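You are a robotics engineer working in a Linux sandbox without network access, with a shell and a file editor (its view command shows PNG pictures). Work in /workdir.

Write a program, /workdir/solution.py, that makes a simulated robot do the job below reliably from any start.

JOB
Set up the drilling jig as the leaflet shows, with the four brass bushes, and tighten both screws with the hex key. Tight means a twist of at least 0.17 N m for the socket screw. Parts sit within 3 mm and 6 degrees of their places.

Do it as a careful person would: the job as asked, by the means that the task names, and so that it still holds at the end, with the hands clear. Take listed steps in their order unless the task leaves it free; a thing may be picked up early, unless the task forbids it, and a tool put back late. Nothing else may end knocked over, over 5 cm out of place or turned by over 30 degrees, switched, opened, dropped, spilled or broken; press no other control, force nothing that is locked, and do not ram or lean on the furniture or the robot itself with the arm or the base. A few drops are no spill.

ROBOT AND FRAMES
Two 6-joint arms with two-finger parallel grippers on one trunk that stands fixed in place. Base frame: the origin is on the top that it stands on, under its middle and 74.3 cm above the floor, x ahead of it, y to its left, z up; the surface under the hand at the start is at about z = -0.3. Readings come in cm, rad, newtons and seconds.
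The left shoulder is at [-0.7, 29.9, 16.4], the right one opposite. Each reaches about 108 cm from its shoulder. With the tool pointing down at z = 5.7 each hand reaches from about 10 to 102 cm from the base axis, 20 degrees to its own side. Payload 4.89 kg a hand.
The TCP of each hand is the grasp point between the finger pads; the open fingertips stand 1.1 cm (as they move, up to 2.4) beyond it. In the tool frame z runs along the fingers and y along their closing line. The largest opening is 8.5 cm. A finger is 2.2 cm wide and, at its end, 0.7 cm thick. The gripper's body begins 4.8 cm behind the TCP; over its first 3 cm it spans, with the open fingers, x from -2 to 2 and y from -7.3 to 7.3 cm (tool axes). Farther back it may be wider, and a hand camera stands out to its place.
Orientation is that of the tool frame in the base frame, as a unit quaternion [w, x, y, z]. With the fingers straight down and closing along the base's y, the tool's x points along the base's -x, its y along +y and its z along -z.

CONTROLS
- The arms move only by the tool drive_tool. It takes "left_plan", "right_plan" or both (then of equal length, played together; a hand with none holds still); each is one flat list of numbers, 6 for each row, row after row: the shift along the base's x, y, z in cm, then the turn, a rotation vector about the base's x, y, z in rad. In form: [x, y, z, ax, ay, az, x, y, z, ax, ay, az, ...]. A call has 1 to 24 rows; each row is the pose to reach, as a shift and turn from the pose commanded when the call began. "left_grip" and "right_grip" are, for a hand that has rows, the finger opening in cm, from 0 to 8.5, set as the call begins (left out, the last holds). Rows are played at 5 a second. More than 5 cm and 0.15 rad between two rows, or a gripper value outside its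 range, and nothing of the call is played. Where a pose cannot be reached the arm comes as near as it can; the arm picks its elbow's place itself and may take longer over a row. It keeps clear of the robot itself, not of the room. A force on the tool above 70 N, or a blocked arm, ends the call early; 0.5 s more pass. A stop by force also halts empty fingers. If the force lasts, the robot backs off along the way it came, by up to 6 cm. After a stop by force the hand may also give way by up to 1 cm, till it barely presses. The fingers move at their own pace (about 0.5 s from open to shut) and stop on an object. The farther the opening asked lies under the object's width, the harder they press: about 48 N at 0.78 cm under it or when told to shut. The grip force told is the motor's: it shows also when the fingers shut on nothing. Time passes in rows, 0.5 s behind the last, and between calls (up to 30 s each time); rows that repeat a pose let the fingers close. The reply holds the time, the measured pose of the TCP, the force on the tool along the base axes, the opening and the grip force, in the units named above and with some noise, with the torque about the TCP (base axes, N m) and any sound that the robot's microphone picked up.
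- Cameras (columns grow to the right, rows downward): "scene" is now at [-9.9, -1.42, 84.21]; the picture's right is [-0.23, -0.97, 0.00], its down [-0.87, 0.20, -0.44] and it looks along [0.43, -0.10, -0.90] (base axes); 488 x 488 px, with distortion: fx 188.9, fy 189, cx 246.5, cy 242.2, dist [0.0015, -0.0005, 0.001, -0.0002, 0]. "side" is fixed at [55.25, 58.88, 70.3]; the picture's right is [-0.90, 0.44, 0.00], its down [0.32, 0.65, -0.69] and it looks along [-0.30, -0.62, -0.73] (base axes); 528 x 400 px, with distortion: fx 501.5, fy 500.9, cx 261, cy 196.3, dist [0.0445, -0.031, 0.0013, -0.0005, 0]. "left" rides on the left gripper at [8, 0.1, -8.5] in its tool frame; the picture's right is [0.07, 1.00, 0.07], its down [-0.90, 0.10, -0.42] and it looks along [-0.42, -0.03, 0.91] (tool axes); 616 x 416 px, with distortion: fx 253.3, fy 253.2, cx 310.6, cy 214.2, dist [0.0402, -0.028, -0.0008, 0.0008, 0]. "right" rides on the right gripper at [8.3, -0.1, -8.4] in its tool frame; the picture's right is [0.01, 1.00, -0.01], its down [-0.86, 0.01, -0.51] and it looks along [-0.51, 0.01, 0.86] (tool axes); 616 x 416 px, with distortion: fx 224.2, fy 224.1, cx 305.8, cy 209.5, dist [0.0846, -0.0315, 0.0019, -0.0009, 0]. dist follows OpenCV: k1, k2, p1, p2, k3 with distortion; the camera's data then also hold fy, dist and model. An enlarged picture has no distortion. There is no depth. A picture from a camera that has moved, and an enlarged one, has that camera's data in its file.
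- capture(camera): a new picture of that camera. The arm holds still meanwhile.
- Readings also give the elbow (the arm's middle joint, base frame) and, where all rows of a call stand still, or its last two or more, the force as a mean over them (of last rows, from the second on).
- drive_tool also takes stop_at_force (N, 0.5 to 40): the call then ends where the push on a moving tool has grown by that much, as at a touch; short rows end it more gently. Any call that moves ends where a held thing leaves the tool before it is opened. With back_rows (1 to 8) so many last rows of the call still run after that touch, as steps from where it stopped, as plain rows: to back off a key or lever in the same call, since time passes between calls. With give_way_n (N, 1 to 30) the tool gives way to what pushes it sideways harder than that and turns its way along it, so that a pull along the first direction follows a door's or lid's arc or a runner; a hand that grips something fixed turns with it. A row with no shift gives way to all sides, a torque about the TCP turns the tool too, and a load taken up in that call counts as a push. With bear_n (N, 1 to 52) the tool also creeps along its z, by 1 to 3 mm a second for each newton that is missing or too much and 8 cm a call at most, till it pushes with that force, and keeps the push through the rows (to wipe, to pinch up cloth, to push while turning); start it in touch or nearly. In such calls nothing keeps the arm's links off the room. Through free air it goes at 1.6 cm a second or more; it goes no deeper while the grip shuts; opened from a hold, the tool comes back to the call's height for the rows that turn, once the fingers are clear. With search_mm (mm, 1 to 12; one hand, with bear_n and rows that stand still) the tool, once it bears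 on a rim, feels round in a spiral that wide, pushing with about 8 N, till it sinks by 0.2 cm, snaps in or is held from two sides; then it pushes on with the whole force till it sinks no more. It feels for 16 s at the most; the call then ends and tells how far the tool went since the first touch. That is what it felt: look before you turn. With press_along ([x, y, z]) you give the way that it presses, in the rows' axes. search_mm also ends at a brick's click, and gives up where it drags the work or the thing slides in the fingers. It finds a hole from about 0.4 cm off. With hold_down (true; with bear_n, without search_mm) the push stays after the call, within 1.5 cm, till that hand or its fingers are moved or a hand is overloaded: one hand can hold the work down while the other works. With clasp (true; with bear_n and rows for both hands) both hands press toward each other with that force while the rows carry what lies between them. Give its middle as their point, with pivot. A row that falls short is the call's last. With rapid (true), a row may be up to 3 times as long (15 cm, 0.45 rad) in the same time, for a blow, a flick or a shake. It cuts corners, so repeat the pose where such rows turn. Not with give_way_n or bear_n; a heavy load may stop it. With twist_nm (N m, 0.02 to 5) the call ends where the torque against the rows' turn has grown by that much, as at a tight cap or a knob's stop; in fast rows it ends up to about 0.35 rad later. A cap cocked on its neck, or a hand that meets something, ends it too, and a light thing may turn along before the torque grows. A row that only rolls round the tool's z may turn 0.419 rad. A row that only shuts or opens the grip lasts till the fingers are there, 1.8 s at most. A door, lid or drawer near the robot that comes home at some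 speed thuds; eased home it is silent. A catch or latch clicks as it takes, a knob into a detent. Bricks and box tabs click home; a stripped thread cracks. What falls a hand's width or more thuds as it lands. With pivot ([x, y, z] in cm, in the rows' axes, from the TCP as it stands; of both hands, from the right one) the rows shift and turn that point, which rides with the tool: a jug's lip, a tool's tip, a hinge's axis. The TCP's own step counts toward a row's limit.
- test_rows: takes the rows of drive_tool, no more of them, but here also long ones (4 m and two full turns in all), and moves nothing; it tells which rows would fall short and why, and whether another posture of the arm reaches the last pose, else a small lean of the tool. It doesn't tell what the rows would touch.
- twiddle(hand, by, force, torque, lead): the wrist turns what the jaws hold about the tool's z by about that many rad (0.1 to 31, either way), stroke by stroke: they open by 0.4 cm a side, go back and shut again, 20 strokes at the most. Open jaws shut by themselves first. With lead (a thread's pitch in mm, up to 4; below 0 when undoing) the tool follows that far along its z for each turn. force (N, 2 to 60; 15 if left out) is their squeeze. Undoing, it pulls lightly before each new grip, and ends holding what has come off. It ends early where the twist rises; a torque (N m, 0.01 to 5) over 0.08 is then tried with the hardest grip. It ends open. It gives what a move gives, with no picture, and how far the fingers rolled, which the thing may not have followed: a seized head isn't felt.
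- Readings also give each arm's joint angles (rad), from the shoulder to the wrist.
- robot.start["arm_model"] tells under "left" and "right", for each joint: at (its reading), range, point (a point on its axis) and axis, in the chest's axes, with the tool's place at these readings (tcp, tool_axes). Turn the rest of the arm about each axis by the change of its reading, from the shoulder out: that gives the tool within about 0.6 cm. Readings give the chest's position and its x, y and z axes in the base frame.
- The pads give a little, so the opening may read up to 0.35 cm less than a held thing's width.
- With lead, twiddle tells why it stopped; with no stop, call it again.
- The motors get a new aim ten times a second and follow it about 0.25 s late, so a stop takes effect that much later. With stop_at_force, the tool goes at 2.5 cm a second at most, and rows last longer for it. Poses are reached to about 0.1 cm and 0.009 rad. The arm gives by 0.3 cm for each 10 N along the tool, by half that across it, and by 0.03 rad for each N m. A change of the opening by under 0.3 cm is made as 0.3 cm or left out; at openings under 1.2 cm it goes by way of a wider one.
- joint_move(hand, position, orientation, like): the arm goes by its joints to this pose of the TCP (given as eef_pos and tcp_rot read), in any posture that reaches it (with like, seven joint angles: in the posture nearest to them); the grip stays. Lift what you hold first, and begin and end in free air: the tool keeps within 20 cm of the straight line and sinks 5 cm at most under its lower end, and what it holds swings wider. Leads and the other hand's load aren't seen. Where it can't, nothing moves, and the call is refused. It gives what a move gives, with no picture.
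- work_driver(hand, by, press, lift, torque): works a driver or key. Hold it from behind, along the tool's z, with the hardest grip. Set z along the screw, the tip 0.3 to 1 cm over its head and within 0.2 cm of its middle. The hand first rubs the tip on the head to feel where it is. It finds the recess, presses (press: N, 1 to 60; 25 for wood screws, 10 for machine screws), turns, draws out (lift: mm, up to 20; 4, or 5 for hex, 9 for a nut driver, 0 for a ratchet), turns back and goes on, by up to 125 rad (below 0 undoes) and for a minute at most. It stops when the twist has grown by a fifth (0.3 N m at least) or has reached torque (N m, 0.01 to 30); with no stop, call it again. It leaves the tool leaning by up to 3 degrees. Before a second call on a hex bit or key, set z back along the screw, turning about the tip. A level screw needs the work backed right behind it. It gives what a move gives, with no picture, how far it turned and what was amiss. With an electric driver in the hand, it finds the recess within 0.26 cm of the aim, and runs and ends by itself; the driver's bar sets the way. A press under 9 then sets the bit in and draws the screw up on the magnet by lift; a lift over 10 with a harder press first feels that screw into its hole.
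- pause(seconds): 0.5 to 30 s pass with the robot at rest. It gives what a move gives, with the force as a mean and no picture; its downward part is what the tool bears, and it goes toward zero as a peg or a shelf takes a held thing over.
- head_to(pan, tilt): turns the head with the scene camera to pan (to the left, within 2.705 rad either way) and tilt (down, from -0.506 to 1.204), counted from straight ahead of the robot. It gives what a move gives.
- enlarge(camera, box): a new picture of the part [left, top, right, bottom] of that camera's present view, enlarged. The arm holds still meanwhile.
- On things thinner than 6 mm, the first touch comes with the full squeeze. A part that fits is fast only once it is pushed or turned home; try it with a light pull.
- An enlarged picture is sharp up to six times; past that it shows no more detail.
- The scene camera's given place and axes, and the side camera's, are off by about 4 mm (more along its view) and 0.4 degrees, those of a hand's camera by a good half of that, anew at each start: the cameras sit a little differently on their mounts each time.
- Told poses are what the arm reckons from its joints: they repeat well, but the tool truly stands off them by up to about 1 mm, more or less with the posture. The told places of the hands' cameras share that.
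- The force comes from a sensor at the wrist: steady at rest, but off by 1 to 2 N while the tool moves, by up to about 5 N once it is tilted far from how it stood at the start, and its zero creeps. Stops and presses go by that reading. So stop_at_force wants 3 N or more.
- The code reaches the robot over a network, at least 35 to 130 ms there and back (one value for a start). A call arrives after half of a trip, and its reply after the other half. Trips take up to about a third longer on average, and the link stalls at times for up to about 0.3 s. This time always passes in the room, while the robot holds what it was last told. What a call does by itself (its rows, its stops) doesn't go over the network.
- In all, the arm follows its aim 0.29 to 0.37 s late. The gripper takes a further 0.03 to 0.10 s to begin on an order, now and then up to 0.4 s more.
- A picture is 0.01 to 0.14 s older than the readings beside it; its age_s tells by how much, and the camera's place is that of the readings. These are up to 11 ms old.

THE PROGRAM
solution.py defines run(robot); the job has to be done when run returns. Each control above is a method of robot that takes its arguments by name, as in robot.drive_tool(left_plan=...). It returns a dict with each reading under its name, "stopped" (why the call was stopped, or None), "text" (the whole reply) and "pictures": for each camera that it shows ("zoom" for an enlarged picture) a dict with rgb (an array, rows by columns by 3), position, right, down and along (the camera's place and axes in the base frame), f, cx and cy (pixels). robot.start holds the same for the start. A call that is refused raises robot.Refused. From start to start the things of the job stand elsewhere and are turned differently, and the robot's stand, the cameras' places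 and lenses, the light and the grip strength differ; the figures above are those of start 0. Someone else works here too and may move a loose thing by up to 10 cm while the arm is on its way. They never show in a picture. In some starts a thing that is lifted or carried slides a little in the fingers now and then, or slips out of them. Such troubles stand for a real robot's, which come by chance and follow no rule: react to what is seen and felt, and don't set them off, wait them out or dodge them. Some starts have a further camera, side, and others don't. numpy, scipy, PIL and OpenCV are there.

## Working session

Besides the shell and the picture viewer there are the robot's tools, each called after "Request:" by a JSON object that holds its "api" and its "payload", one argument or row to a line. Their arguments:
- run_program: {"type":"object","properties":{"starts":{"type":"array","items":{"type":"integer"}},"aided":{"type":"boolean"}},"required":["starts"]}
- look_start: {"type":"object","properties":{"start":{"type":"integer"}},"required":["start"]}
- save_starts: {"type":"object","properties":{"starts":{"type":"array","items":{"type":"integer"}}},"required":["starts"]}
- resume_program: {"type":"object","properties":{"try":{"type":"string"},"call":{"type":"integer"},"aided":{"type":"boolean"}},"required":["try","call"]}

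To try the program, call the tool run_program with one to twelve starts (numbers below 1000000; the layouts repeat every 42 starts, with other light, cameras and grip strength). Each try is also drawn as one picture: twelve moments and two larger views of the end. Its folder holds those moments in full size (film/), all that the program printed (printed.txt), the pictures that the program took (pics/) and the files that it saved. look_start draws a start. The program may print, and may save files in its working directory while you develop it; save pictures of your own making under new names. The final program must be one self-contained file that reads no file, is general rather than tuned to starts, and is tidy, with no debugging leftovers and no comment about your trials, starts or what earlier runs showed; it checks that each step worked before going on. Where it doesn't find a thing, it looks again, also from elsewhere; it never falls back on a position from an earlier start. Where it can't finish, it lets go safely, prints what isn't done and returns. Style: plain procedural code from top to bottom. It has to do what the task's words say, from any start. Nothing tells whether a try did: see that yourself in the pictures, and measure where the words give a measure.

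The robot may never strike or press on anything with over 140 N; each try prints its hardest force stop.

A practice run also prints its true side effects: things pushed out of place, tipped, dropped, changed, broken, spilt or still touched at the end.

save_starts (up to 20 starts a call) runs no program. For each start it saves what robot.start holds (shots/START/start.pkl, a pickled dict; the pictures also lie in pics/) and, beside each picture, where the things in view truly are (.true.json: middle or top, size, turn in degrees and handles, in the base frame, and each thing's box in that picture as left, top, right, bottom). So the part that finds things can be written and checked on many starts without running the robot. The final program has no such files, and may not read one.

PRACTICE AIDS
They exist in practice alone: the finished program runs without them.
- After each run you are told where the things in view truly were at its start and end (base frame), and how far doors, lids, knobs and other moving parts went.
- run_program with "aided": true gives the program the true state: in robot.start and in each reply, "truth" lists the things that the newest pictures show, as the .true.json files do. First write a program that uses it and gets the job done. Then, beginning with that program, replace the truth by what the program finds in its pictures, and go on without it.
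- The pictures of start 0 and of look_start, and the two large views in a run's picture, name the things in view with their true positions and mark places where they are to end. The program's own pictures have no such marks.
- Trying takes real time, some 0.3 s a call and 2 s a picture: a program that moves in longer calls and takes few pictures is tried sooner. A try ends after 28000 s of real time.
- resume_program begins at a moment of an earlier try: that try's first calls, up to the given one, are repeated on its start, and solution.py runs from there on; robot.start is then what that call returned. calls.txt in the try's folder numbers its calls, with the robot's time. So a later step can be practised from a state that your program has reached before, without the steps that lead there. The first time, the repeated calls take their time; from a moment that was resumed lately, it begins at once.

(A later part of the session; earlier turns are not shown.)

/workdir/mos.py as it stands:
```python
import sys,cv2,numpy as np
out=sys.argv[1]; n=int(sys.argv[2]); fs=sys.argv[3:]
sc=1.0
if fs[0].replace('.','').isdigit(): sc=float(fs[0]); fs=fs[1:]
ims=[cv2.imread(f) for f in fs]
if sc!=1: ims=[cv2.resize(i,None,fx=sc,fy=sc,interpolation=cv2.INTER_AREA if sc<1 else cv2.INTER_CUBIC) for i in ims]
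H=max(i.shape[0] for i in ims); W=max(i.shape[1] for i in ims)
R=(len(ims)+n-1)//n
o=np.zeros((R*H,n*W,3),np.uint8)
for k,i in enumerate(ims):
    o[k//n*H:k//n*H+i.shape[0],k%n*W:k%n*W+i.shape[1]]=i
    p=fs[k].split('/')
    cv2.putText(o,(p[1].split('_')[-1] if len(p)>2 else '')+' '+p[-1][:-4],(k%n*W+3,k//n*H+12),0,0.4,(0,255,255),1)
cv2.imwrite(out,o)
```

Request:
{"api": "run_program", "payload": {
  "starts": [6]
}}

```text
start 6: the program ran to its end; ended at 19 s after 21 calls; force stops 0; side effects: none; picture: runs/006_start6/film.png
truly, at the start (base frame, cm): jig fence middle [32.8, 36.8, 0.6], turned 173.0 degrees; side stop middle [29.8, 9.6, 0.7], turned -4.0 degrees; bush plate middle [10.3, 18.5, 0.5], turned 93.0 degrees; brass bush middle [20.8, -19.6, 3.9], turned -25.0 degrees; brass bush middle [20.6, -23.4, 3.9], turned 31.0 degrees; brass bush middle [20.3, -27.3, 3.9], turned -176.0 degrees; brass bush middle [20.1, -31.2, 3.9], turned 22.0 degrees; socket screw middle [12.1, -27.3, 0.4], turned 11.0 degrees; socket screw middle [22.1, -44.0, 0.4], turned 163.0 degrees; leaflet middle [49.7, 0.2, 14.0], turned -89.0 degrees; hex key middle [31.8, -23.1, 5.8], turned -93.0 degrees
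truly, at the end (base frame, cm): jig fence middle [32.8, 36.8, 0.6], turned 173.0 degrees; side stop middle [29.8, 9.6, 0.7], turned -4.0 degrees; bush plate middle [10.3, 18.5, 0.5], turned 93.0 degrees; brass bush middle [20.8, -19.6, 3.9], turned -25.0 degrees; brass bush middle [20.6, -23.4, 3.9], turned 31.0 degrees; brass bush middle [20.3, -27.3, 3.9], turned -176.0 degrees; brass bush middle [20.1, -31.2, 3.9], turned 22.0 degrees; socket screw middle [12.1, -27.3, 0.4], turned 11.0 degrees; socket screw middle [22.1, -44.0, 0.4], turned 163.0 degrees; cabinet leg middle [27.6, 57.5, 5.5], turned -91.0 degrees; leaflet middle [49.7, 0.2, 14.0], turned -89.0 degrees; cabinet leg middle [18.7, 57.7, 5.5], turned -91.0 degrees; leaflet middle [53.1, 64.5, 14.0], turned -91.0 degrees; hex key middle [31.8, -23.1, 5.8], turned -93.0 degrees; cabinet leg middle [27.8, 66.5, 5.5], turned -91.0 degrees; leg holder middle [23.2, 62.1, 1.9], turned -91.0 degrees
ool turned by [-0.192, 0.192, 0.0] rad about the base axes)", 'pictures': {}}
[-15, 10, -19] {'stopped': None, 'text': "left hand would fall short: row 8, 9, 10 (row 8: the arm would meet the robot's body; short by 0.4 cm and 0.0 rad; another posture of the arm reaches the last pose)", 'left hand would fall short': "row 8, 9, 10 (row 8: the arm would meet the robot's body; short by 0.4 cm and 0.0 rad; another posture of the arm reaches the last pose)", 'pictures': {}}
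[-20, 10, -19] {'stopped': None, 'text': "left hand would fall short: row 7, 8, 9, 10 (row 7: the arm would meet the robot's body; short by 1.8 cm and 0.0 rad; no clear posture reaches the last pose from here; it does with the tool turned by [0.0, 0.524, 0.0] rad about the base axes)", 'left hand would fall short': "row 7, 8, 9, 10 (row 7: the arm would meet the robot's body; short by 1.8 cm and 0.0 rad; no clear posture reaches the last pose from here; it does with the tool turned by [0.0, 0.524, 0.0] rad about the base axes)", 'pictures': {}}
[-30, -10, -19] {'stopped': None, 'text': "left hand would fall short: row 8, 9, 10 (row 8: the arm would meet the robot's body; short by 1.1 cm and 0.0 rad; no clear posture reaches the last pose from here; it does with the tool turned by [0.192, 0.192, 0.0] rad about the base axes)", 'left hand would fall short': "row 8, 9, 10 (row 8: the arm would meet the robot's body; short by 1.1 cm and 0.0 rad; no clear posture reaches the last pose from here; it does with the tool turned by [0.192, 0.192, 0.0] rad about the base axes)", 'pictures': {}}
[-38, -25, -19] {'stopped': None, 'text': "left hand would fall short: row 10 (row 10: the arm would meet the robot's body; short by 4.6 cm and 0.0 rad; no clear posture reaches the last pose from here)", 'left hand would fall short': "row 10 (row 10: the arm would meet the robot's body; short by 4.6 cm and 0.0 rad; no clear posture reaches the last pose from here)", 'pictures': {}}
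[-20, -70, -19] {'stopped': None, 'text': 'left hand would fall short: row 8, 9, 10 (row 8: the arm would meet the other arm; short by 5.3 cm and 0.0 rad; no clear posture reaches the last pose from here; it does with the tool turned by [0.0, 0.524, 0.0] rad about the base axes)', 'left hand would fall short': 'row 8, 9, 10 (row 8: the arm would meet the other arm; short by 5.3 cm and 0.0 rad; no clear posture reaches the last pose from here; it does with the tool turned by [0.0, 0.524, 0.0] rad about the base axes)', 'pictures': {}}
```

```bash
cd /workdir; head -c 4200 runs/006_start6/printed.txt; ls runs/006_start6/pics/*.png | wc -l; ls runs/006_start6/pics/ | grep png | tr '\n' ' '
```

```text
took 0.8119564056396484 [] [34.95, 5.08, 35.98] [0.002, 0.0, 1.0, 0.0] None
t: 1.7
left_eef_pos: [34.95, 5.08, 35.98]
left_tcp_rot: [0.002, 0.0, 1.0, 0.0]
left_contact_force: [0.3, -0.4, -0.1]
left_torque: [0.05, 0.05, 0.0]
left_opening: 8.53
left_gripper_force: 0.0
left_joint angles: [0.618, -0.101, 0.0, 1.634, 1.536, 1.573, 0.618]
left_elbow: [2.1, 43.91, 58.69]
right_eef_pos: [48.35, -47.17, 35.35]
right_tcp_rot: [0.0, 0.0, 1.0, 0.0]
right_contact_force: [0.1, -0.1, 0.0]
right_torque: [0.03, 0.01, 0.0]
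right_opening: 8.53
right_gripper_force: 0.0
right_joint angles: [-0.442, -0.204, 0.0, 1.737, 1.531, 1.571, -0.44]
right_elbow: [-1.48, -37.7, 58.0]
left joints allow a turn about the tool's z of: [3.665, -2.443]
chest position: [0.0, 0.02, 16.38]
chest axes: [[1.0, 0.0001, 0.0], [-0.0001, 1.0, 0.0], [0.0, 0.0, 1.0]]
head pan, tilt: [-0.082, 1.152]
['stopped', 'text', 't', 'left_eef_pos', 'left_tcp_rot', 'left_contact_force', 'left_torque', 'left_opening', 'left_gripper_force', 'left_joint angles', 'left_elbow', 'right_eef_pos', 'right_tcp_rot', 'right_contact_force', 'right_torque', 'right_opening', 'right_gripper_force', 'right_joint angles', 'right_elbow', "left joints allow a turn about the tool's z of", 'chest position', 'chest axes', 'head pan, tilt', 'pictures']
took 0.9754786491394043 [] [27.04, -2.08, 10.06] [-0.002, 0.0, 1.0, 0.0] None
taken ['stopped', 'text', 'taken', 'pictures'] {'position': array([19.35, -2.2 , 18.41]), 'right': array([-0.0898,  0.9958,  0.0205]), 'down': array([0.9164, 0.0746, 0.3933]), 'along': array([ 0.3901,  0.0541, -0.9192]), 'f': 177.1, 'cx': 318.4, 'cy': 212.7, 'fy': 176.9, 'dist': array([ 0.1   , -0.0181, -0.001 , -0.0005,  0.    ]), 'model': 'radial', 'age_s': 0.036}
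2.08 times; it has an f, cx and cy of its own ['stopped', 'text', '2.08 times; it has an f, cx and cy of its own', 'pictures']
took 1.3850982189178467 [] [27.07, -2.03, 8.0] [-0.003, 0.706, 0.708, 0.0] None
took 0.6921930313110352 [] [26.95, -1.97, 8.0] [0.003, 0.708, 0.706, 0.0] None
t: 9.3
left_eef_pos: [26.95, -1.97, 8.0]
left_tcp_rot: [0.003, 0.708, 0.706, 0.0]
left_contact_force: [0.5, -0.5, 0.0]
left_torque: [0.07, 0.08, 0.0]
left_opening: 0.0
left_gripper_force: 54.5
left_joint angles: [0.848, 0.176, 0.0, 2.122, 2.304, 1.571, -0.726]
left_elbow: [10.4, 35.89, 58.21]
right_eef_pos: [48.35, -47.18, 35.35]
right_tcp_rot: [0.0, 0.0, 1.0, 0.0]
right_contact_force: [-0.1, -0.1, 0.1]
right_torque: [0.02, -0.02, 0.0]
right_opening: 8.53
right_gripper_force: 0.1
right_joint angles: [-0.442, -0.206, 0.0, 1.737, 1.531, 1.571, -0.44]
right_elbow: [-1.48, -37.7, 58.0]
left joints allow a turn about the tool's z of: [2.269, -3.665]
chest position: [0.0, 0.02, 16.38]
chest axes: [[1.0, 0.0, 0.0], [0.0, 1.0, 0.0], [0.0, 0.0, 1.0]]
head pan, tilt: [-0.082, 1.152]
took 1.3216805458068848 [] [26.98, -1.97, 19.97] [0.001, -0.003, 1.0, 0.0] None
took 0.9454824924468994 [] [23.05, -20.11, 15.27] [0.001, 0.003, 1.0, 0.002] None
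took 1.3543941974639893 [] [40.03, 29.99, 20.01] [0.0, -0.002, 1.0, -0.004] None
[-5, 10, -19] {'stopped': None, 'text': 'every row is in reach', 'every row is in reach': '', 'pictures': {}}
[-10, 10, -19] {'stopped': None, 'text': "left hand would fall short: row 10 (row 10: the arm would meet the robot's body; short by 1.9 cm and 0.0 rad; no clear posture reaches the last pose from here; it does with the tool turned by [-0.192, 0.192, 0.0] rad about the base axes)", 'left hand would fall short': "row 10 (row 10: the arm would meet the robot's body; short by 1.9 cm and 0.0 rad; no clear posture reaches the last pose from here; it does with the tool turned by [-0.192, 0.192, 0.0] rad about the base axes)", 'pictures': {}}
[-15, 10, -19] {'stopped': None, 'text': "left hand would fall short: row 8, 9, 10 (row 8: the arm would meet the robot's body; short by 0.4 cm and 0.0 rad; another posture of the arm reaches the last pose)", 'left hand would fall short': "row 8, 9, 10 (row 8: the arm would meet the robot's body; short by 0.4 cm and 0.0 rad; another posture of the arm reaches the last pose)", 'pictures': {}}
[-20, 10, -19] {'stopped': None, 'text': "left hand would fall short: row 7, 8, 9, 10 (row 7: the arm w11
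000_left.png 000_right.png 000_scene.png 000_side.png 003_left.png 004_zoom.png 007_left.png 008_zoom.png 010_left.png 014_left.png 015_zoom.png 
```

```bash
cd /workdir; p=runs/006_start6/pics; python3 mos.py pics/a.png 3 $p/003_left.png $p/004_zoom.png $p/008_zoom.png $p/010_left.png $p/014_left.png $p/015_zoom.png
```

```text
(no output)
```

View /workdir/pics/a.png

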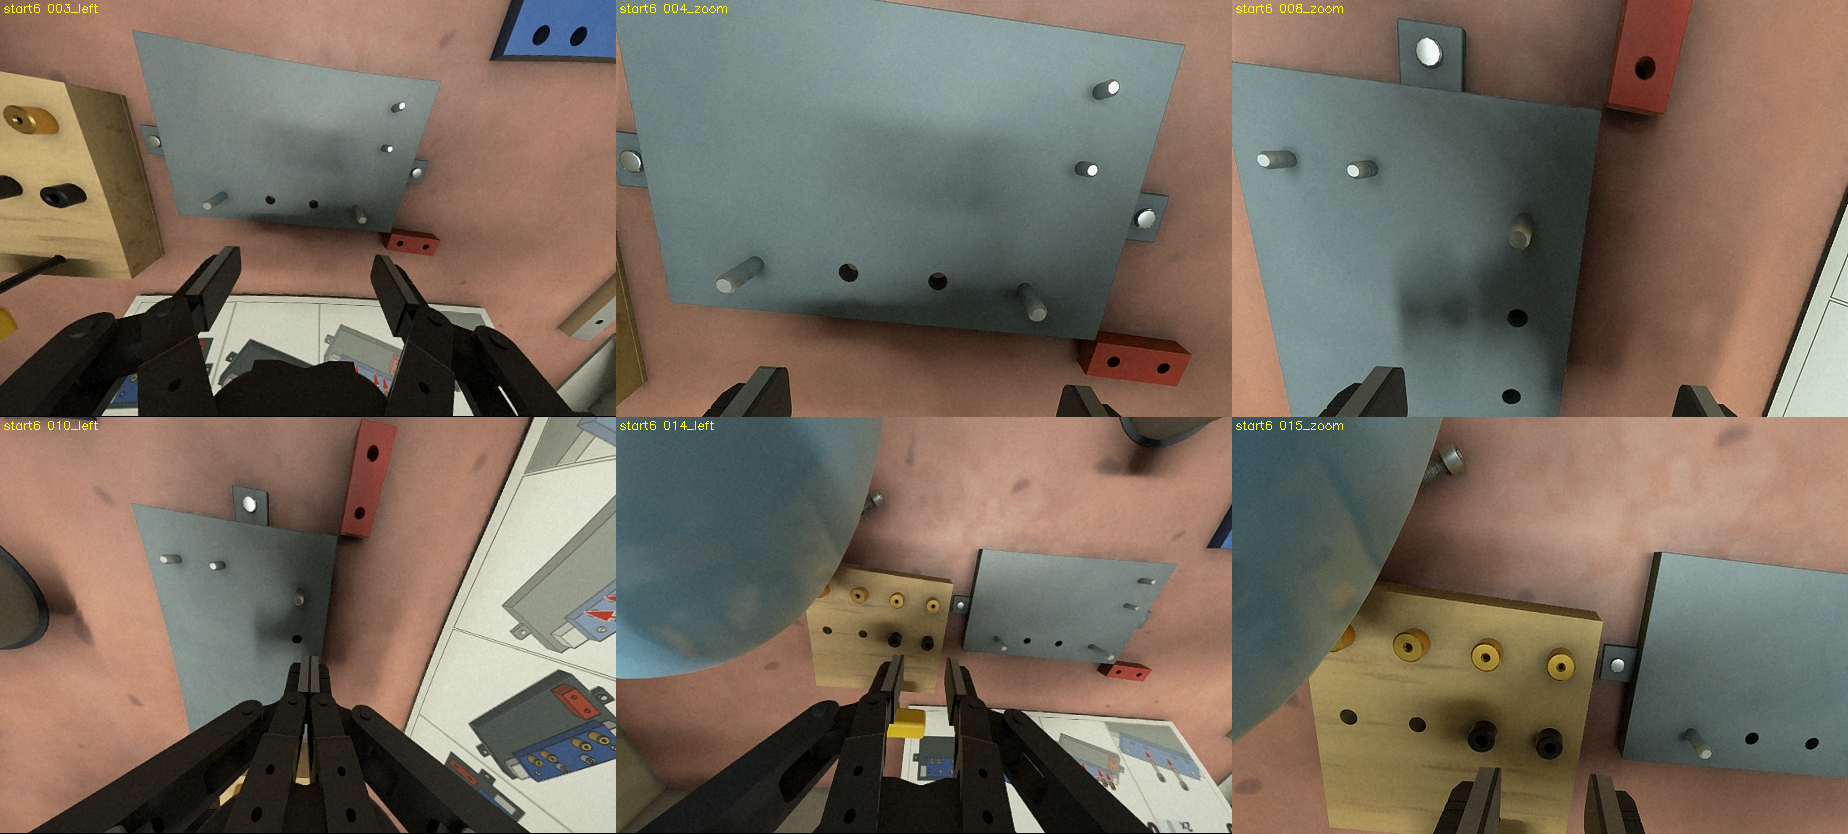

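View /workdir/runs/006_start6/film.png

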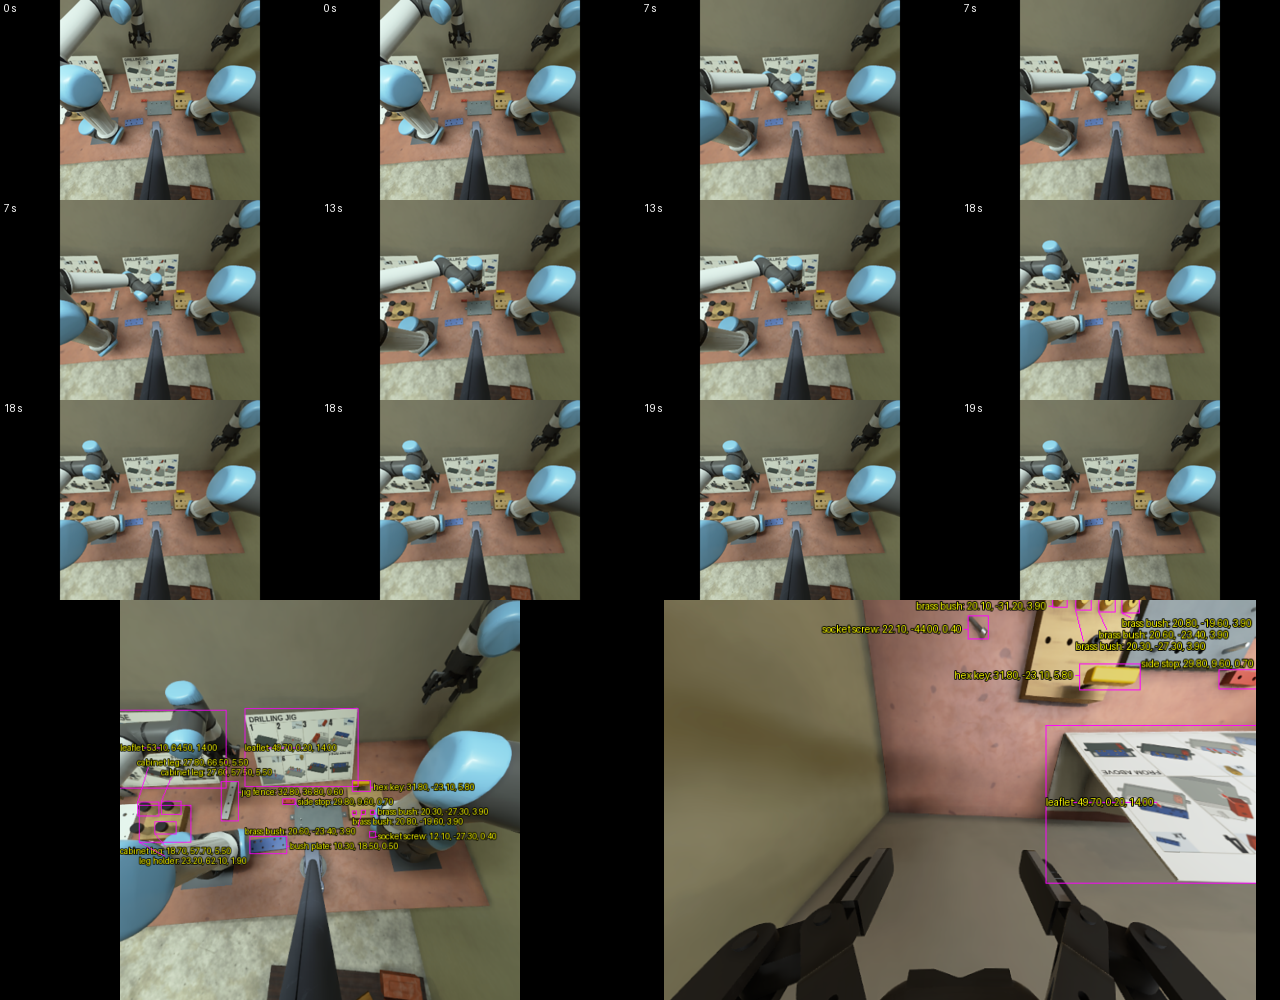

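```bash
cd /workdir; cat > topmaps.py <<'E'
import json,pickle,glob,numpy as np,cv2
def proj(p,P):
    d=P-p['position']; z=d@p['along']; x=d@p['right']/z; y=d@p['down']/z
    k=p.get('dist',[0]*5); r=x*x+y*y; g=1+k[0]*r+k[1]*r*r
    u=p['cx']+p['f']*(x*g+2*k[2]*x*y+k[3]*(r+2*x*x)); v=p['cy']+p.get('fy',p['f'])*(y*g+k[2]*(r+2*y*y)+2*k[3]*x*y)
    u[(z<0)|(r>4)]=-5
    return u.astype('f4'),v.astype('f4')
k=2
X,Y=np.meshgrid(np.arange(85,-20,-1/k),np.arange(70,-125,-1/k),indexing='ij')
P=np.dstack([X,Y,X*0])
px=lambda x,y:(int((70-y)*k),int((85-x)*k))
ims=[]
for s in range(42):
    d=pickle.load(open(f'shots/{s}/start.pkl','rb'))
    p=d['pictures']['scene']
    im=cv2.remap(p['rgb'][:,:,::-1].copy(),*proj(p,P),cv2.INTER_LINEAR)
    for y in range(-120,71,20):
        for x in range(0,81,20): cv2.circle(im,px(x,y),1,(255,255,255) if y else (0,0,255),-1)
    for y in (42,-42): cv2.circle(im,px(6,y),15,(0,255,0),1)
    for f in glob.glob(f'shots/{s}/pics/*.true.json'):
      for t in json.load(open(f))['things']:
        c=t['centre']; a=np.radians(t['yaw']); R=np.array([[np.cos(a),-np.sin(a)],[np.sin(a),np.cos(a)]])
        q=[px(*(c[:2]+R@(np.array(t['size'][:2])*e/2))) for e in ([1,1],[1,-1],[-1,-1],[-1,1])]
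        cv2.polylines(im,[np.array(q)],True,(255,0,255),1)
    cv2.putText(im,str(s),(5,20),0,0.7,(0,255,255),2)
    ims.append(im)
cv2.imwrite('pics/top0.png',np.vstack([np.hstack(ims[i*5:i*5+5]) for i in range(4)]))
ims+= [ims[0]*0]*3
cv2.imwrite('pics/top1.png',np.vstack([np.hstack(ims[i*5:i*5+5]) for i in range(4,9)]))
E
python3 topmaps.py
```

```text
(no output)
```

View /workdir/pics/top0.png

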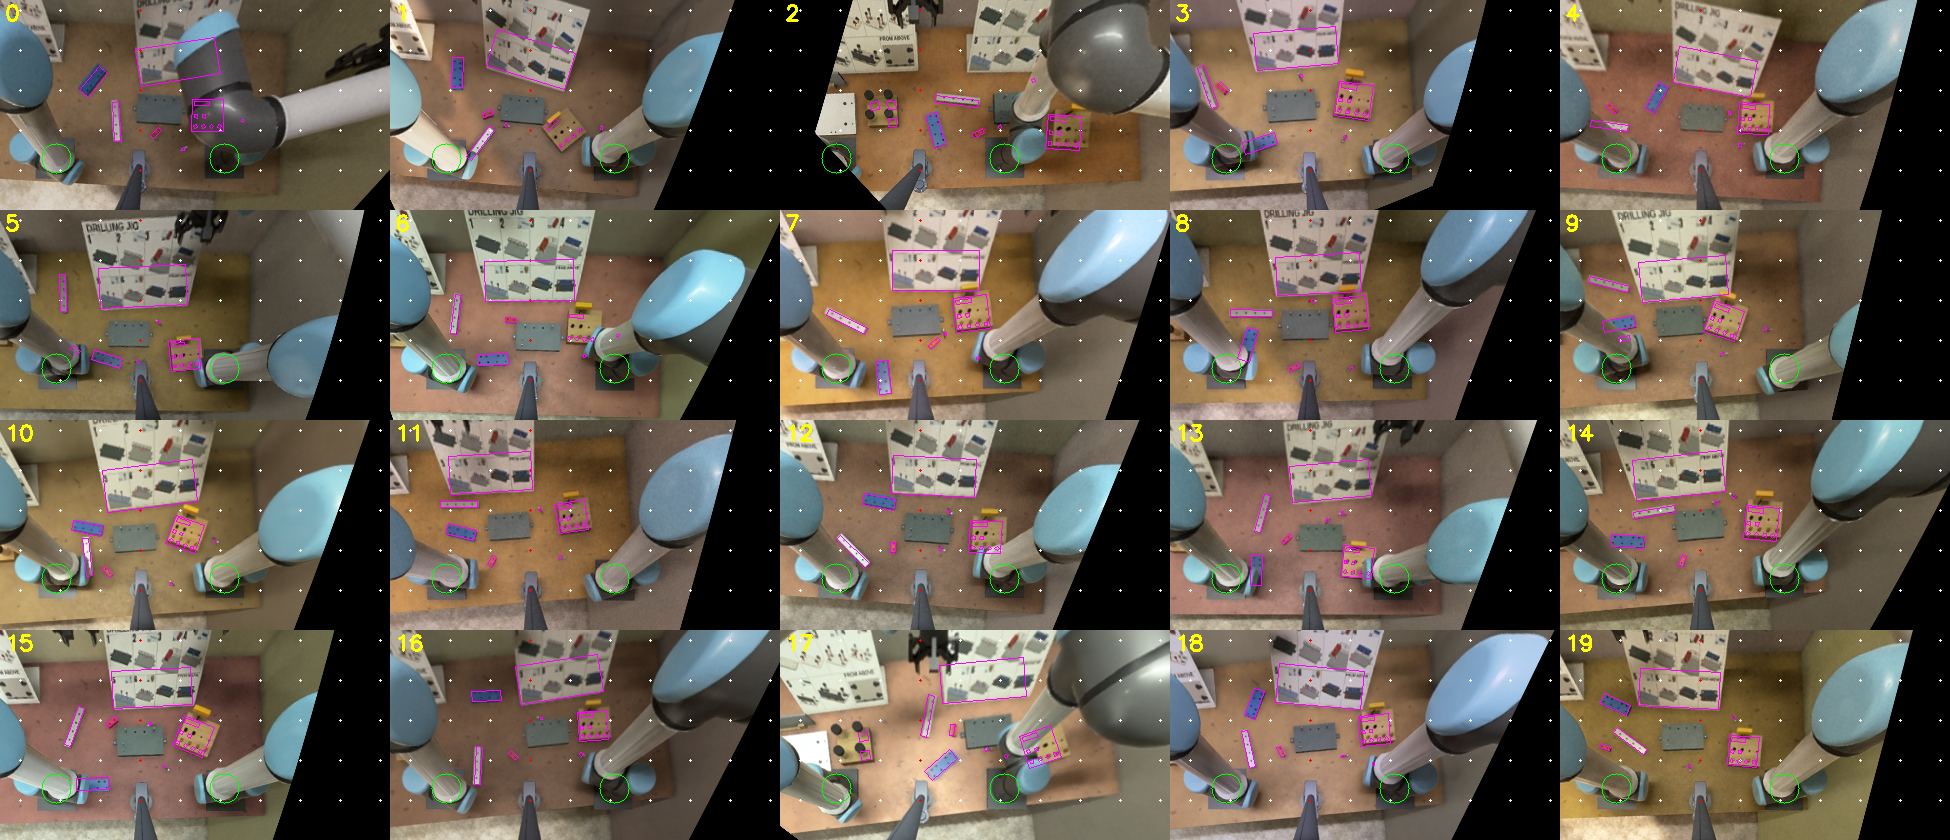

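View /workdir/pics/top1.png

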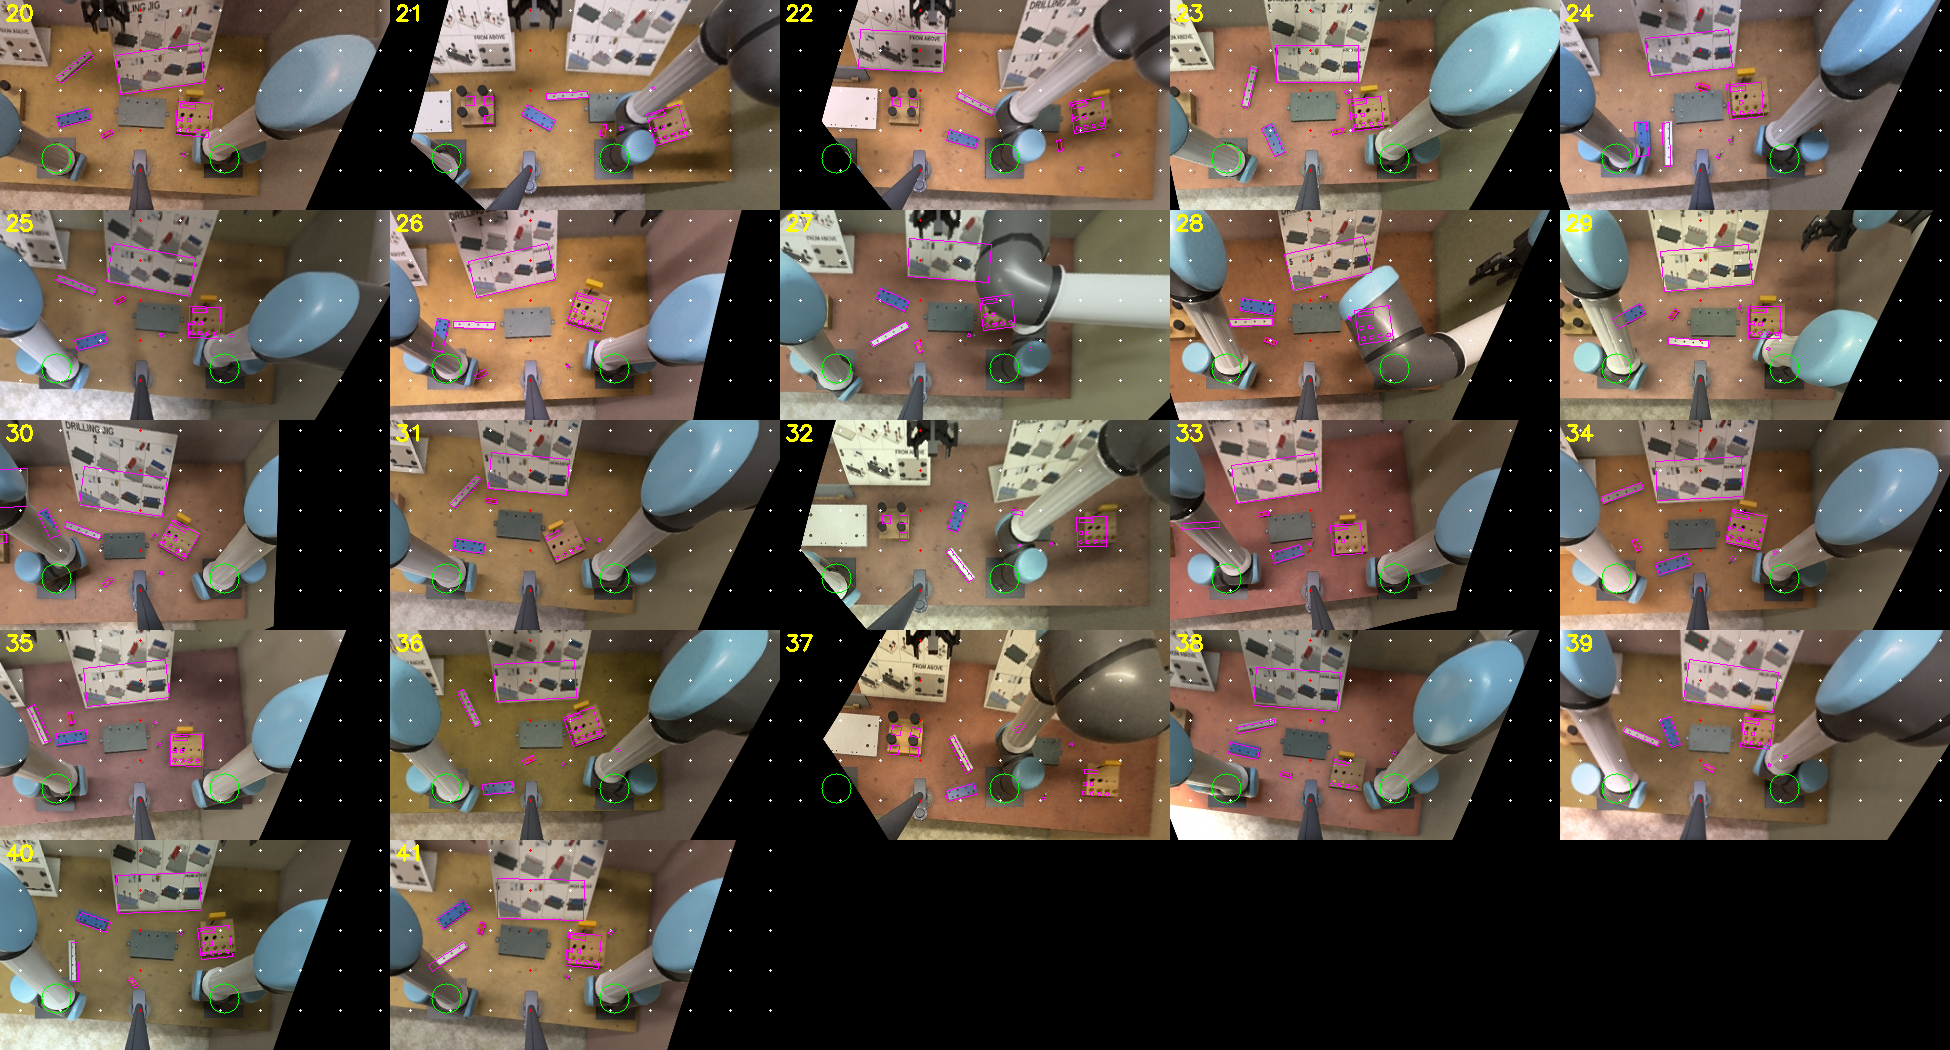

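```bash
cd /workdir; cat > floor.py <<'E'
import pickle,numpy as np,cv2
exec(open('topmaps.py').read().split('k=2\n')[0])
k=2
ims=[]
for s in [0,1,2,3,5,6,9,11,17,19,21,26,28,30,31,33,35,36,37,38]:
    d=pickle.load(open(f'shots/{s}/start.pkl','rb'))
    p=d['pictures']['scene']
    X,Y=np.meshgrid(np.arange(20,-90,-1/k),np.arange(0,-150,-1/k),indexing='ij')
    P=np.dstack([X,Y,np.where(X>-15,0,-74.3)])
    px=lambda x,y:(int((0-y)*k),int((20-x)*k))
    im=cv2.remap(p['rgb'][:,:,::-1].copy(),*proj(p,P),cv2.INTER_LINEAR)
    for y in range(-140,1,10):
        cv2.circle(im,px(-15,y),1,(255,255,255) if y%50 else (0,0,255),-1)
    cv2.putText(im,str(s),(5,20),0,0.7,(0,255,255),2)
    ims.append(im)
cv2.imwrite('pics/a.png',np.vstack([np.hstack(ims[i*5:i*5+5]) for i in range(4)]))
E
python3 floor.py; python3 - <<'E'
import pickle
for s in range(0,42,3):
    d=pickle.load(open(f'/workdir/shots/{s}/start.pkl','rb'))
    print(s,d['pictures']['side']['position'],d['pictures']['scene']['position'],d['head pan, tilt'],d['arm_model']['left']['point'][0],d['right_joint angles'],d['right_elbow'])
E
```

```text
0 [55.25 58.88 70.3 ] [-9.9  -1.42 84.21] [-0.229, 1.115] [6.0, 42.0, 0.0] [-1.333, -0.627, 0.0, 2.035, 1.408, 1.571, -1.333] [0.79, -17.61, 50.8]
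3 [ -5.55  -3.21 142.11] [-9.11  2.25 85.21] [0.316, 0.967] [6.0, 42.0, 0.0] [0.171, 0.106, 0.0, 1.597, 1.703, 1.571, 0.171] [10.29, -40.49, 58.71]
6 [ 35.59   2.39 116.94] [-10.02  -0.48  83.99] [-0.082, 1.152] [6.0, 42.0, 0.0] [-0.442, -0.206, 0.0, 1.737, 1.531, 1.571, -0.44] [-1.48, -37.7, 58.0]
9 [ 22.18  14.46 113.94] [-9.85  1.06 84.2 ] [0.169, 1.117] [6.0, 42.0, 0.0] [0.424, 0.035, 0.0, 1.517, 1.552, 1.571, 0.426] [7.0, -40.8, 58.9]
12 [ 14.32  -3.47 111.54] [-9.55  0.15 84.37] [0.023, 1.089] [6.0, 42.0, 0.0] [-0.143, -0.093, 0.0, 1.695, 1.602, 1.569, -0.143] [2.19, -40.68, 58.69]
15 [  6.49 -24.62 101.6 ] [-10.09   0.44  83.92] [0.075, 1.162] [6.0, 42.0, 0.0] [0.145, -0.019, 0.0, 1.705, 1.688, 1.571, 0.147] [5.1, -41.38, 58.88]
18 [12.2  75.67 63.32] [-10.23  -0.69  83.83] [-0.12, 1.176] [6.0, 42.0, 0.0] [-0.201, -0.017, 0.0, 1.71, 1.693, 1.569, -0.202] [5.41, -41.2, 58.89]
21 [ 36.18 -48.08 112.67] [-11.07  -4.54  84.63] [-0.744, 1.051] [6.0, 42.0, 0.0] [-1.543, 0.01, 0.0, 1.6, 1.611, 1.571, -1.543] [6.68, -42.39, 58.89]
24 [53.54 71.76 72.41] [-9.67 -0.28 83.9 ] [-0.045, 1.122] [6.0, 42.0, 0.0] [-0.187, 0.115, 0.0, 1.511, 1.628, 1.571, -0.187] [11.02, -42.19, 58.6]
27 [26.46 58.99 68.95] [-10.51  -2.01  83.87] [-0.349, 1.173] [6.0, 42.0, 0.0] [-1.726, -0.642, 0.0, 2.037, 1.396, 1.571, -1.726] [10.59, -17.0, 50.48]
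30 [ 29.68 -10.08 106.16] [-10.43   2.07  83.93] [0.356, 1.159] [6.0, 42.0, 0.0] [0.365, 0.213, 0.0, 1.452, 1.665, 1.571, 0.363] [14.1, -38.2, 58.01]
33 [43.96 98.6  65.5 ] [-8.85  1.95 85.42] [0.265, 0.939] [6.0, 42.0, 0.0] [0.026, -0.01, 0.0, 1.738, 1.73, 1.571, 0.028] [5.5, -41.29, 58.9]
36 [49.03 84.61 49.77] [-9.53 -0.14 84.4 ] [-0.023, 1.086] [6.0, 42.0, 0.0] [-0.223, 0.063, 0.0, 1.634, 1.698, 1.571, -0.222] [8.7, -41.9, 58.78]
39 [ 40.64 -37.14 107.49] [-10.45  -1.    83.71] [-0.178, 1.201] [6.0, 42.0, 0.0] [-0.419, -0.051, 0.0, 1.669, 1.618, 1.571, -0.419] [4.3, -40.5, 58.81]
```

View /workdir/pics/a.png

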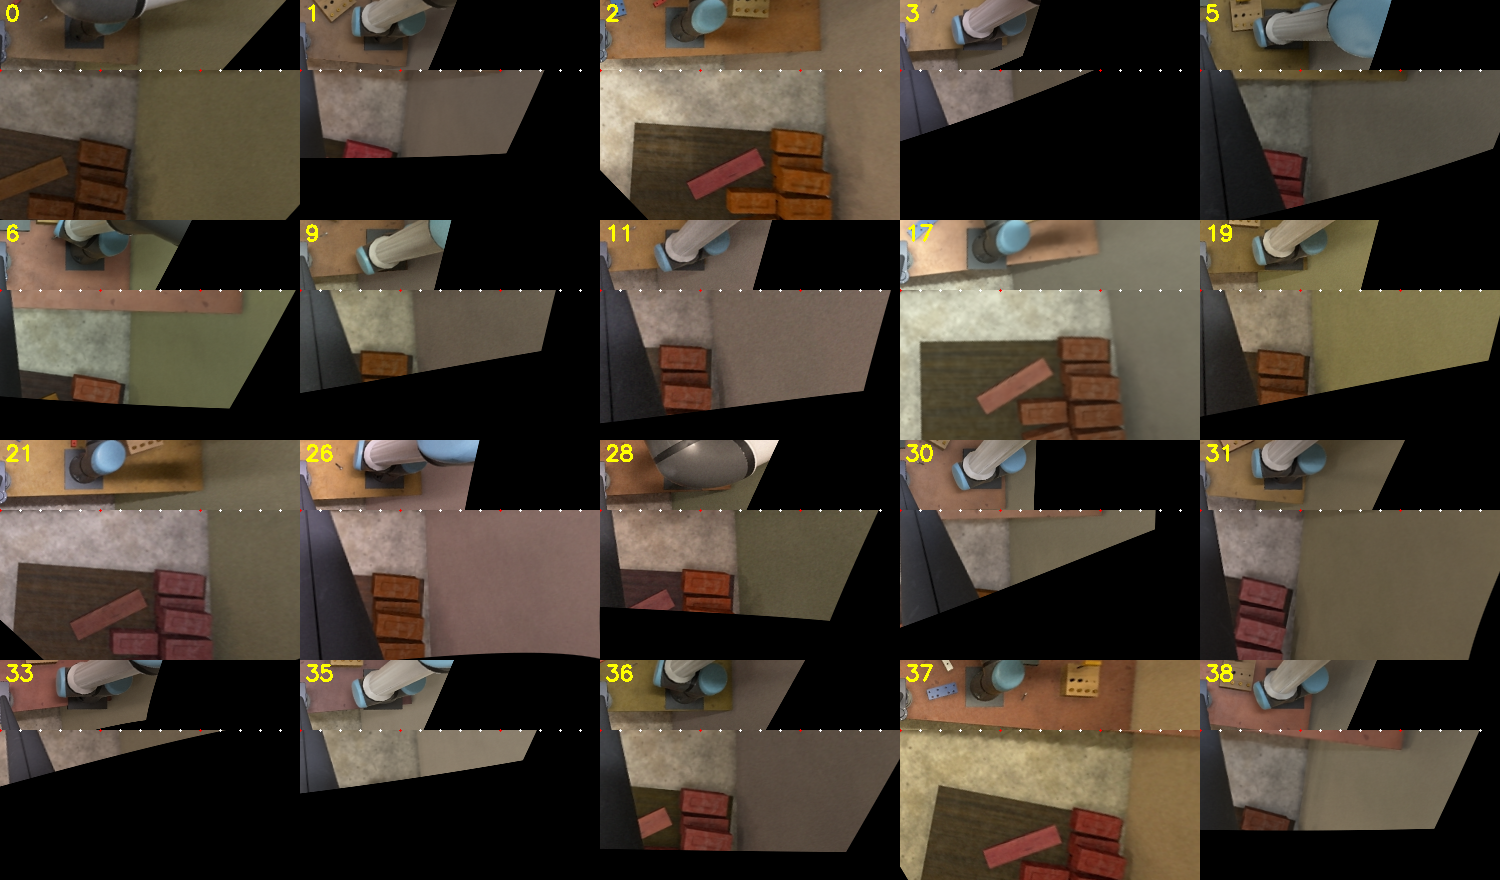

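```bash
mkdir -p /workdir/exp && cd /workdir; cat > exp/kin.py <<'E'
import time, pickle
import cv2
import numpy as np
from scipy.spatial.transform import Rotation as Rot
UP=np.array([0.,0,1]); BASE=np.array([6.,-42,16.4])
SIDE={'right':np.array([1.,1,1]),'left':np.array([1.,-1,1])}
LO=np.array([-2.967,-1.658,0.035,-1.152,-2.967,-3.054]); HI=np.array([2.967,1.954,2.862,4.764,2.967,3.054])
def chain(hand,q):
    q=np.atleast_2d(q); c=lambda a:np.cos(a)[:,None]; s=lambda a:np.sin(a)[:,None]
    u=c(q[:,0])*[1,0,0]+s(q[:,0])*[0,1,0]; n=np.cross(UP,u)
    a=s(q[:,1])*u+c(q[:,1])*UP; b=s(q[:,1]+q[:,2])*u+c(q[:,1]+q[:,2])*UP
    ph=q[:,1]+q[:,2]-q[:,3]; d=c(ph)*u-s(ph)*UP; e=s(ph)*u+c(ph)*UP
    z=n*c(q[:,4])-e*s(q[:,4]); x=-d*c(q[:,5])-np.cross(z,d)*s(q[:,5])
    el=BASE+.7*n+42.5*a; w1=el+39.2*b; w2=w1+12.7*n; w3=w2+10*d; p=w3+24.2*z
    B=BASE+0*n
    caps=np.stack([np.stack(k,1) for k in [(B-10*UP,B+2*UP),(B+3.8*n,B+15.8*n),(B+13.8*n,B+13.8*n+40*a),(el+2*n,el+14*n),(el+b,el+39*b),(w1-2*n,w1+12*n),(w2-d,w2+11*d),(w3-2*z,w3+6*z),(w3+8*z,w3+15*z)]],1)
    m=SIDE[hand]; T=np.tile(np.eye(4),(len(q),1,1)); T[:,:3,0]=x*m; T[:,:3,2]=z*m; T[:,:3,1]=np.cross(z*m,x*m); T[:,:3,3]=p*m
    return T,caps*m
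RAD=np.array([6,6,5,5.5,3.8,4,4,4,4])
def ik(hand,T,flip=1):
    T=T.reshape(-1,4,4); m=SIDE[hand]; x,z,p=T[:,:3,0]*m,T[:,:3,2]*m,T[:,:3,3]*m
    w=p-24.2*z-BASE
    with np.errstate(invalid='ignore'):
        a=np.sqrt(w[:,0]**2+w[:,1]**2-13.4**2); q1=np.arctan2(w[:,1],w[:,0])-np.arctan2(13.4,a)
        u=np.stack([np.cos(q1),np.sin(q1),0*q1],1); n=np.cross(UP,u)
        q5=flip*np.arccos((z*n).sum(1)); ph=np.arctan2(-flip*(z*u).sum(1),-flip*z[:,2])
        d=np.cos(ph)[:,None]*u-np.sin(ph)[:,None]*UP
        r,h=a-10*np.cos(ph),w[:,2]+10*np.sin(ph)
        q3=np.arccos((r*r+h*h-42.5**2-39.2**2)/(2*42.5*39.2)); q2=np.arctan2(r,h)-np.arctan2(39.2*np.sin(q3),42.5+39.2*np.cos(q3))
        q4=(q2+q3-ph+1.3)%(2*np.pi)-1.3; q6=np.arctan2(-(x*np.cross(z,d)).sum(1),-(x*d).sum(1))
    return np.stack([q1,q2,q3,q4,q5,q6],1)
def told(r,h):
    T=np.eye(4); T[:3,:3]=Rot.from_quat(r[h+'_tcp_rot'],scalar_first=True).as_matrix(); T[:3,3]=r[h+'_eef_pos']; return T
def joints(r,h): return np.delete(r[h+'_joint angles'],2)
def down(p,yaw=0,tilt=0):
    T=np.eye(4); T[:3,:3]=Rot.from_euler('z',yaw).as_matrix()@np.diag([-1.,1,-1])@Rot.from_euler('y',tilt).as_matrix(); T[:3,3]=p; return T
def rows(T0,Ts): return [float(v) for T in Ts for v in np.r_[T[:3,3]-T0[:3,3],Rot.from_matrix(T[:3,:3]@T0[:3,:3].T).as_rotvec()]]
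def line(A,B,step=4.,turn=.12):
    d=B[:3,3]-A[:3,3]; w=Rot.from_matrix(B[:3,:3]@A[:3,:3].T).as_rotvec(); n=int(max(np.linalg.norm(d)/step,np.linalg.norm(w)/turn))+1
    out=[]
    for i in range(1,n+1):
        T=np.eye(4); T[:3,:3]=Rot.from_rotvec(w*i/n).as_matrix()@A[:3,:3]; T[:3,3]=A[:3,3]+d*i/n; out.append(T)
    return out
def jline(h,qa,qb):
    for n in range(1,400):
        T=chain(h,np.linspace(qa,qb,n+1))[0]
        if np.linalg.norm(np.diff(T[:,:3,3],axis=0),axis=1).max()<4.3 and (Rot.from_matrix(T[1:,:3,:3])*Rot.from_matrix(T[:-1,:3,:3]).inv()).magnitude().max()<.13: return list(T[1:])
CMD={}
def play(robot,h,Ts,**kw):
    if h not in CMD: CMD[h]=told(robot.start,h)
    for i in range(0,len(Ts),24):
        r=robot.drive_tool(**{h+'_plan':rows(CMD[h],Ts[i:i+24])},**kw); CMD[h]=Ts[i:i+24][-1]
        if r['stopped']: print('STOP',r['stopped']); CMD[h]=told(r,h); break
    return r
def proj(p,P):
    d=np.asarray(P,float)-p['position']; z=d@p['along']; x=d@p['right']/z; y=d@p['down']/z
    k=p.get('dist',[0]*5); r=x*x+y*y; g=1+k[0]*r+k[1]*r*r
    u=p['cx']+p['f']*(x*g+2*k[2]*x*y+k[3]*(r+2*x*x)); v=p['cy']+p.get('fy',p['f'])*(y*g+k[2]*(r+2*y*y)+2*k[3]*x*y)
    return np.stack([np.where((z<0)|(r>4),-50,u),v],-1).astype('f4')
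def segdist(a,b,c,d):
    t=np.linspace(0,1,41)[:,None]; P=a[...,None,:]+t*(b-a)[...,None,:]
    e=(d-c)[...,None,:]; s=np.clip(((P-c[...,None,:])*e).sum(-1)/(e*e).sum(-1),0,1)
    return np.linalg.norm(P-c[...,None,:]-s[...,None]*e,axis=-1).min(-1)
E
cat > t.py <<'E'
exec(open('exp/kin.py').read())
err=[]
for s in range(42):
    d=pickle.load(open(f'shots/{s}/start.pkl','rb'))
    for h in SIDE:
        m=d['arm_model'][h]; q=np.delete(m['at'],2); T=chain(h,q)[0][0]
        err.append([*(T[:3,3]-[0,0,16.4]-m['tcp']),abs(T[:3,:3].T-m['tool_axes']).max(),abs(ik(h,T)[0]-q).max(),abs(ik(h,told(d,h))[0]-q).max(),d['chest position'][2]])
print(np.round(np.abs(err).max(0),4),np.min(err,0)[-1])
M=[]
for s in range(42):
    d=pickle.load(open(f'shots/{s}/start.pkl','rb'))
    for h in SIDE:
        T=told(d,h);p=d['pictures'][h]; M.append([*(T[:3,:3].T@(p['position']-T[:3,3])),*(T[:3,:3].T@p['along']),p['f'],*p['dist'][:2]])
print(np.min(M,0).round(2),np.max(M,0).round(2),set(pickle.load(open(f'shots/{s}/start.pkl','rb'))['pictures'][h]['model'] for s in range(42) for h in ('left','right','scene')))
# occlusion of park poses
X,Y=np.meshgrid(np.arange(0,56,3.),np.arange(-105,0,3.)); G=np.stack([X.ravel(),Y.ravel(),0*X.ravel()],1); C=np.array([-10.,-2,84])+0*G
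res=[]
for q1 in (1.2,1.4,1.57):
  for q2 in (0,.1):
    for q3 in (.35,.5,.7):
      for ph in (0,-.8,-1.57,-2.2,-3):
       for q5 in (.6,1.57,2.5):
        q=np.array([q1,q2,q3,q2+q3-ph,q5,0]); T,caps=chain('right',q); caps=caps[0].copy(); caps[-1,1]=T[0,:3,3]; R=RAD.copy(); R[-1]=9
        occ=np.any([segdist(c[0]+0*G,c[1]+0*G,G,C)<r for c,r in zip(caps,R)],0).sum()
        res.append((occ,q1,q2,q3,ph,q5,T[0,:3,3].round(0),round((caps[:,:,1].min(1)-R).min(),1),round((caps[:,:,1].max(1)+R).max(),1)))
res=[r for r in res if r[-1]<-2]
res.sort(key=lambda r:(r[0],r[6][2]))
for r in res[:12]: print(r)
E
python3 t.py
```

```text
[7.800e-03 9.200e-03 1.340e-02 2.000e-04 0.000e+00 2.100e-03 1.642e+01] 16.38
[ 7.300e+00 -6.500e-01 -8.670e+00 -5.100e-01 -7.000e-02  8.600e-01
  1.723e+02  3.000e-02 -4.000e-02] [ 8.42e+00  5.60e-01 -7.86e+00 -3.50e-01  7.00e-02  9.40e-01  2.55e+02
  1.00e-01  2.00e-02] {'radial'}
(np.int64(75), 1.57, 0, 0.5, 0, 2.5, array([ 12., -13.,  79.]), np.float64(-48.0), np.float64(-4.2))
(np.int64(75), 1.57, 0, 0.5, 0, 0.6, array([-27., -13.,  80.]), np.float64(-48.0), np.float64(-4.2))
(np.int64(75), 1.57, 0, 0.35, 0, 2.5, array([ 12., -19.,  81.]), np.float64(-48.0), np.float64(-9.6))
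(np.int64(75), 1.57, 0, 0.35, 0, 0.6, array([-27., -19.,  82.]), np.float64(-48.0), np.float64(-9.5))
(np.int64(75), 1.57, 0, 0.35, -0.8, 0.6, array([-27., -12.,  93.]), np.float64(-48.0), np.float64(-2.8))
(np.int64(75), 1.57, 0, 0.35, -0.8, 2.5, array([ 12., -11.,  93.]), np.float64(-48.0), np.float64(-2.2))
(np.int64(75), 1.57, 0, 0.7, -3, 0.6, array([-27., -25., 104.]), np.float64(-48.0), np.float64(-11.7))
(np.int64(75), 1.57, 0, 0.7, -2.2, 0.6, array([-27., -12., 105.]), np.float64(-48.0), np.float64(-2.6))
(np.int64(75), 1.57, 0, 0.7, -3, 2.5, array([ 12., -25., 105.]), np.float64(-48.0), np.float64(-11.7))
(np.int64(75), 1.57, 0, 0.35, -1.57, 0.6, array([-27., -15., 106.]), np.float64(-48.0), np.float64(-5.9))
(np.int64(75), 1.57, 0, 0.35, -1.57, 2.5, array([ 12., -14., 106.]), np.float64(-48.0), np.float64(-5.1))
(np.int64(75), 1.57, 0, 0.5, -3, 0.6, array([-27., -31., 108.]), np.float64(-48.0), np.float64(-18.2))
```

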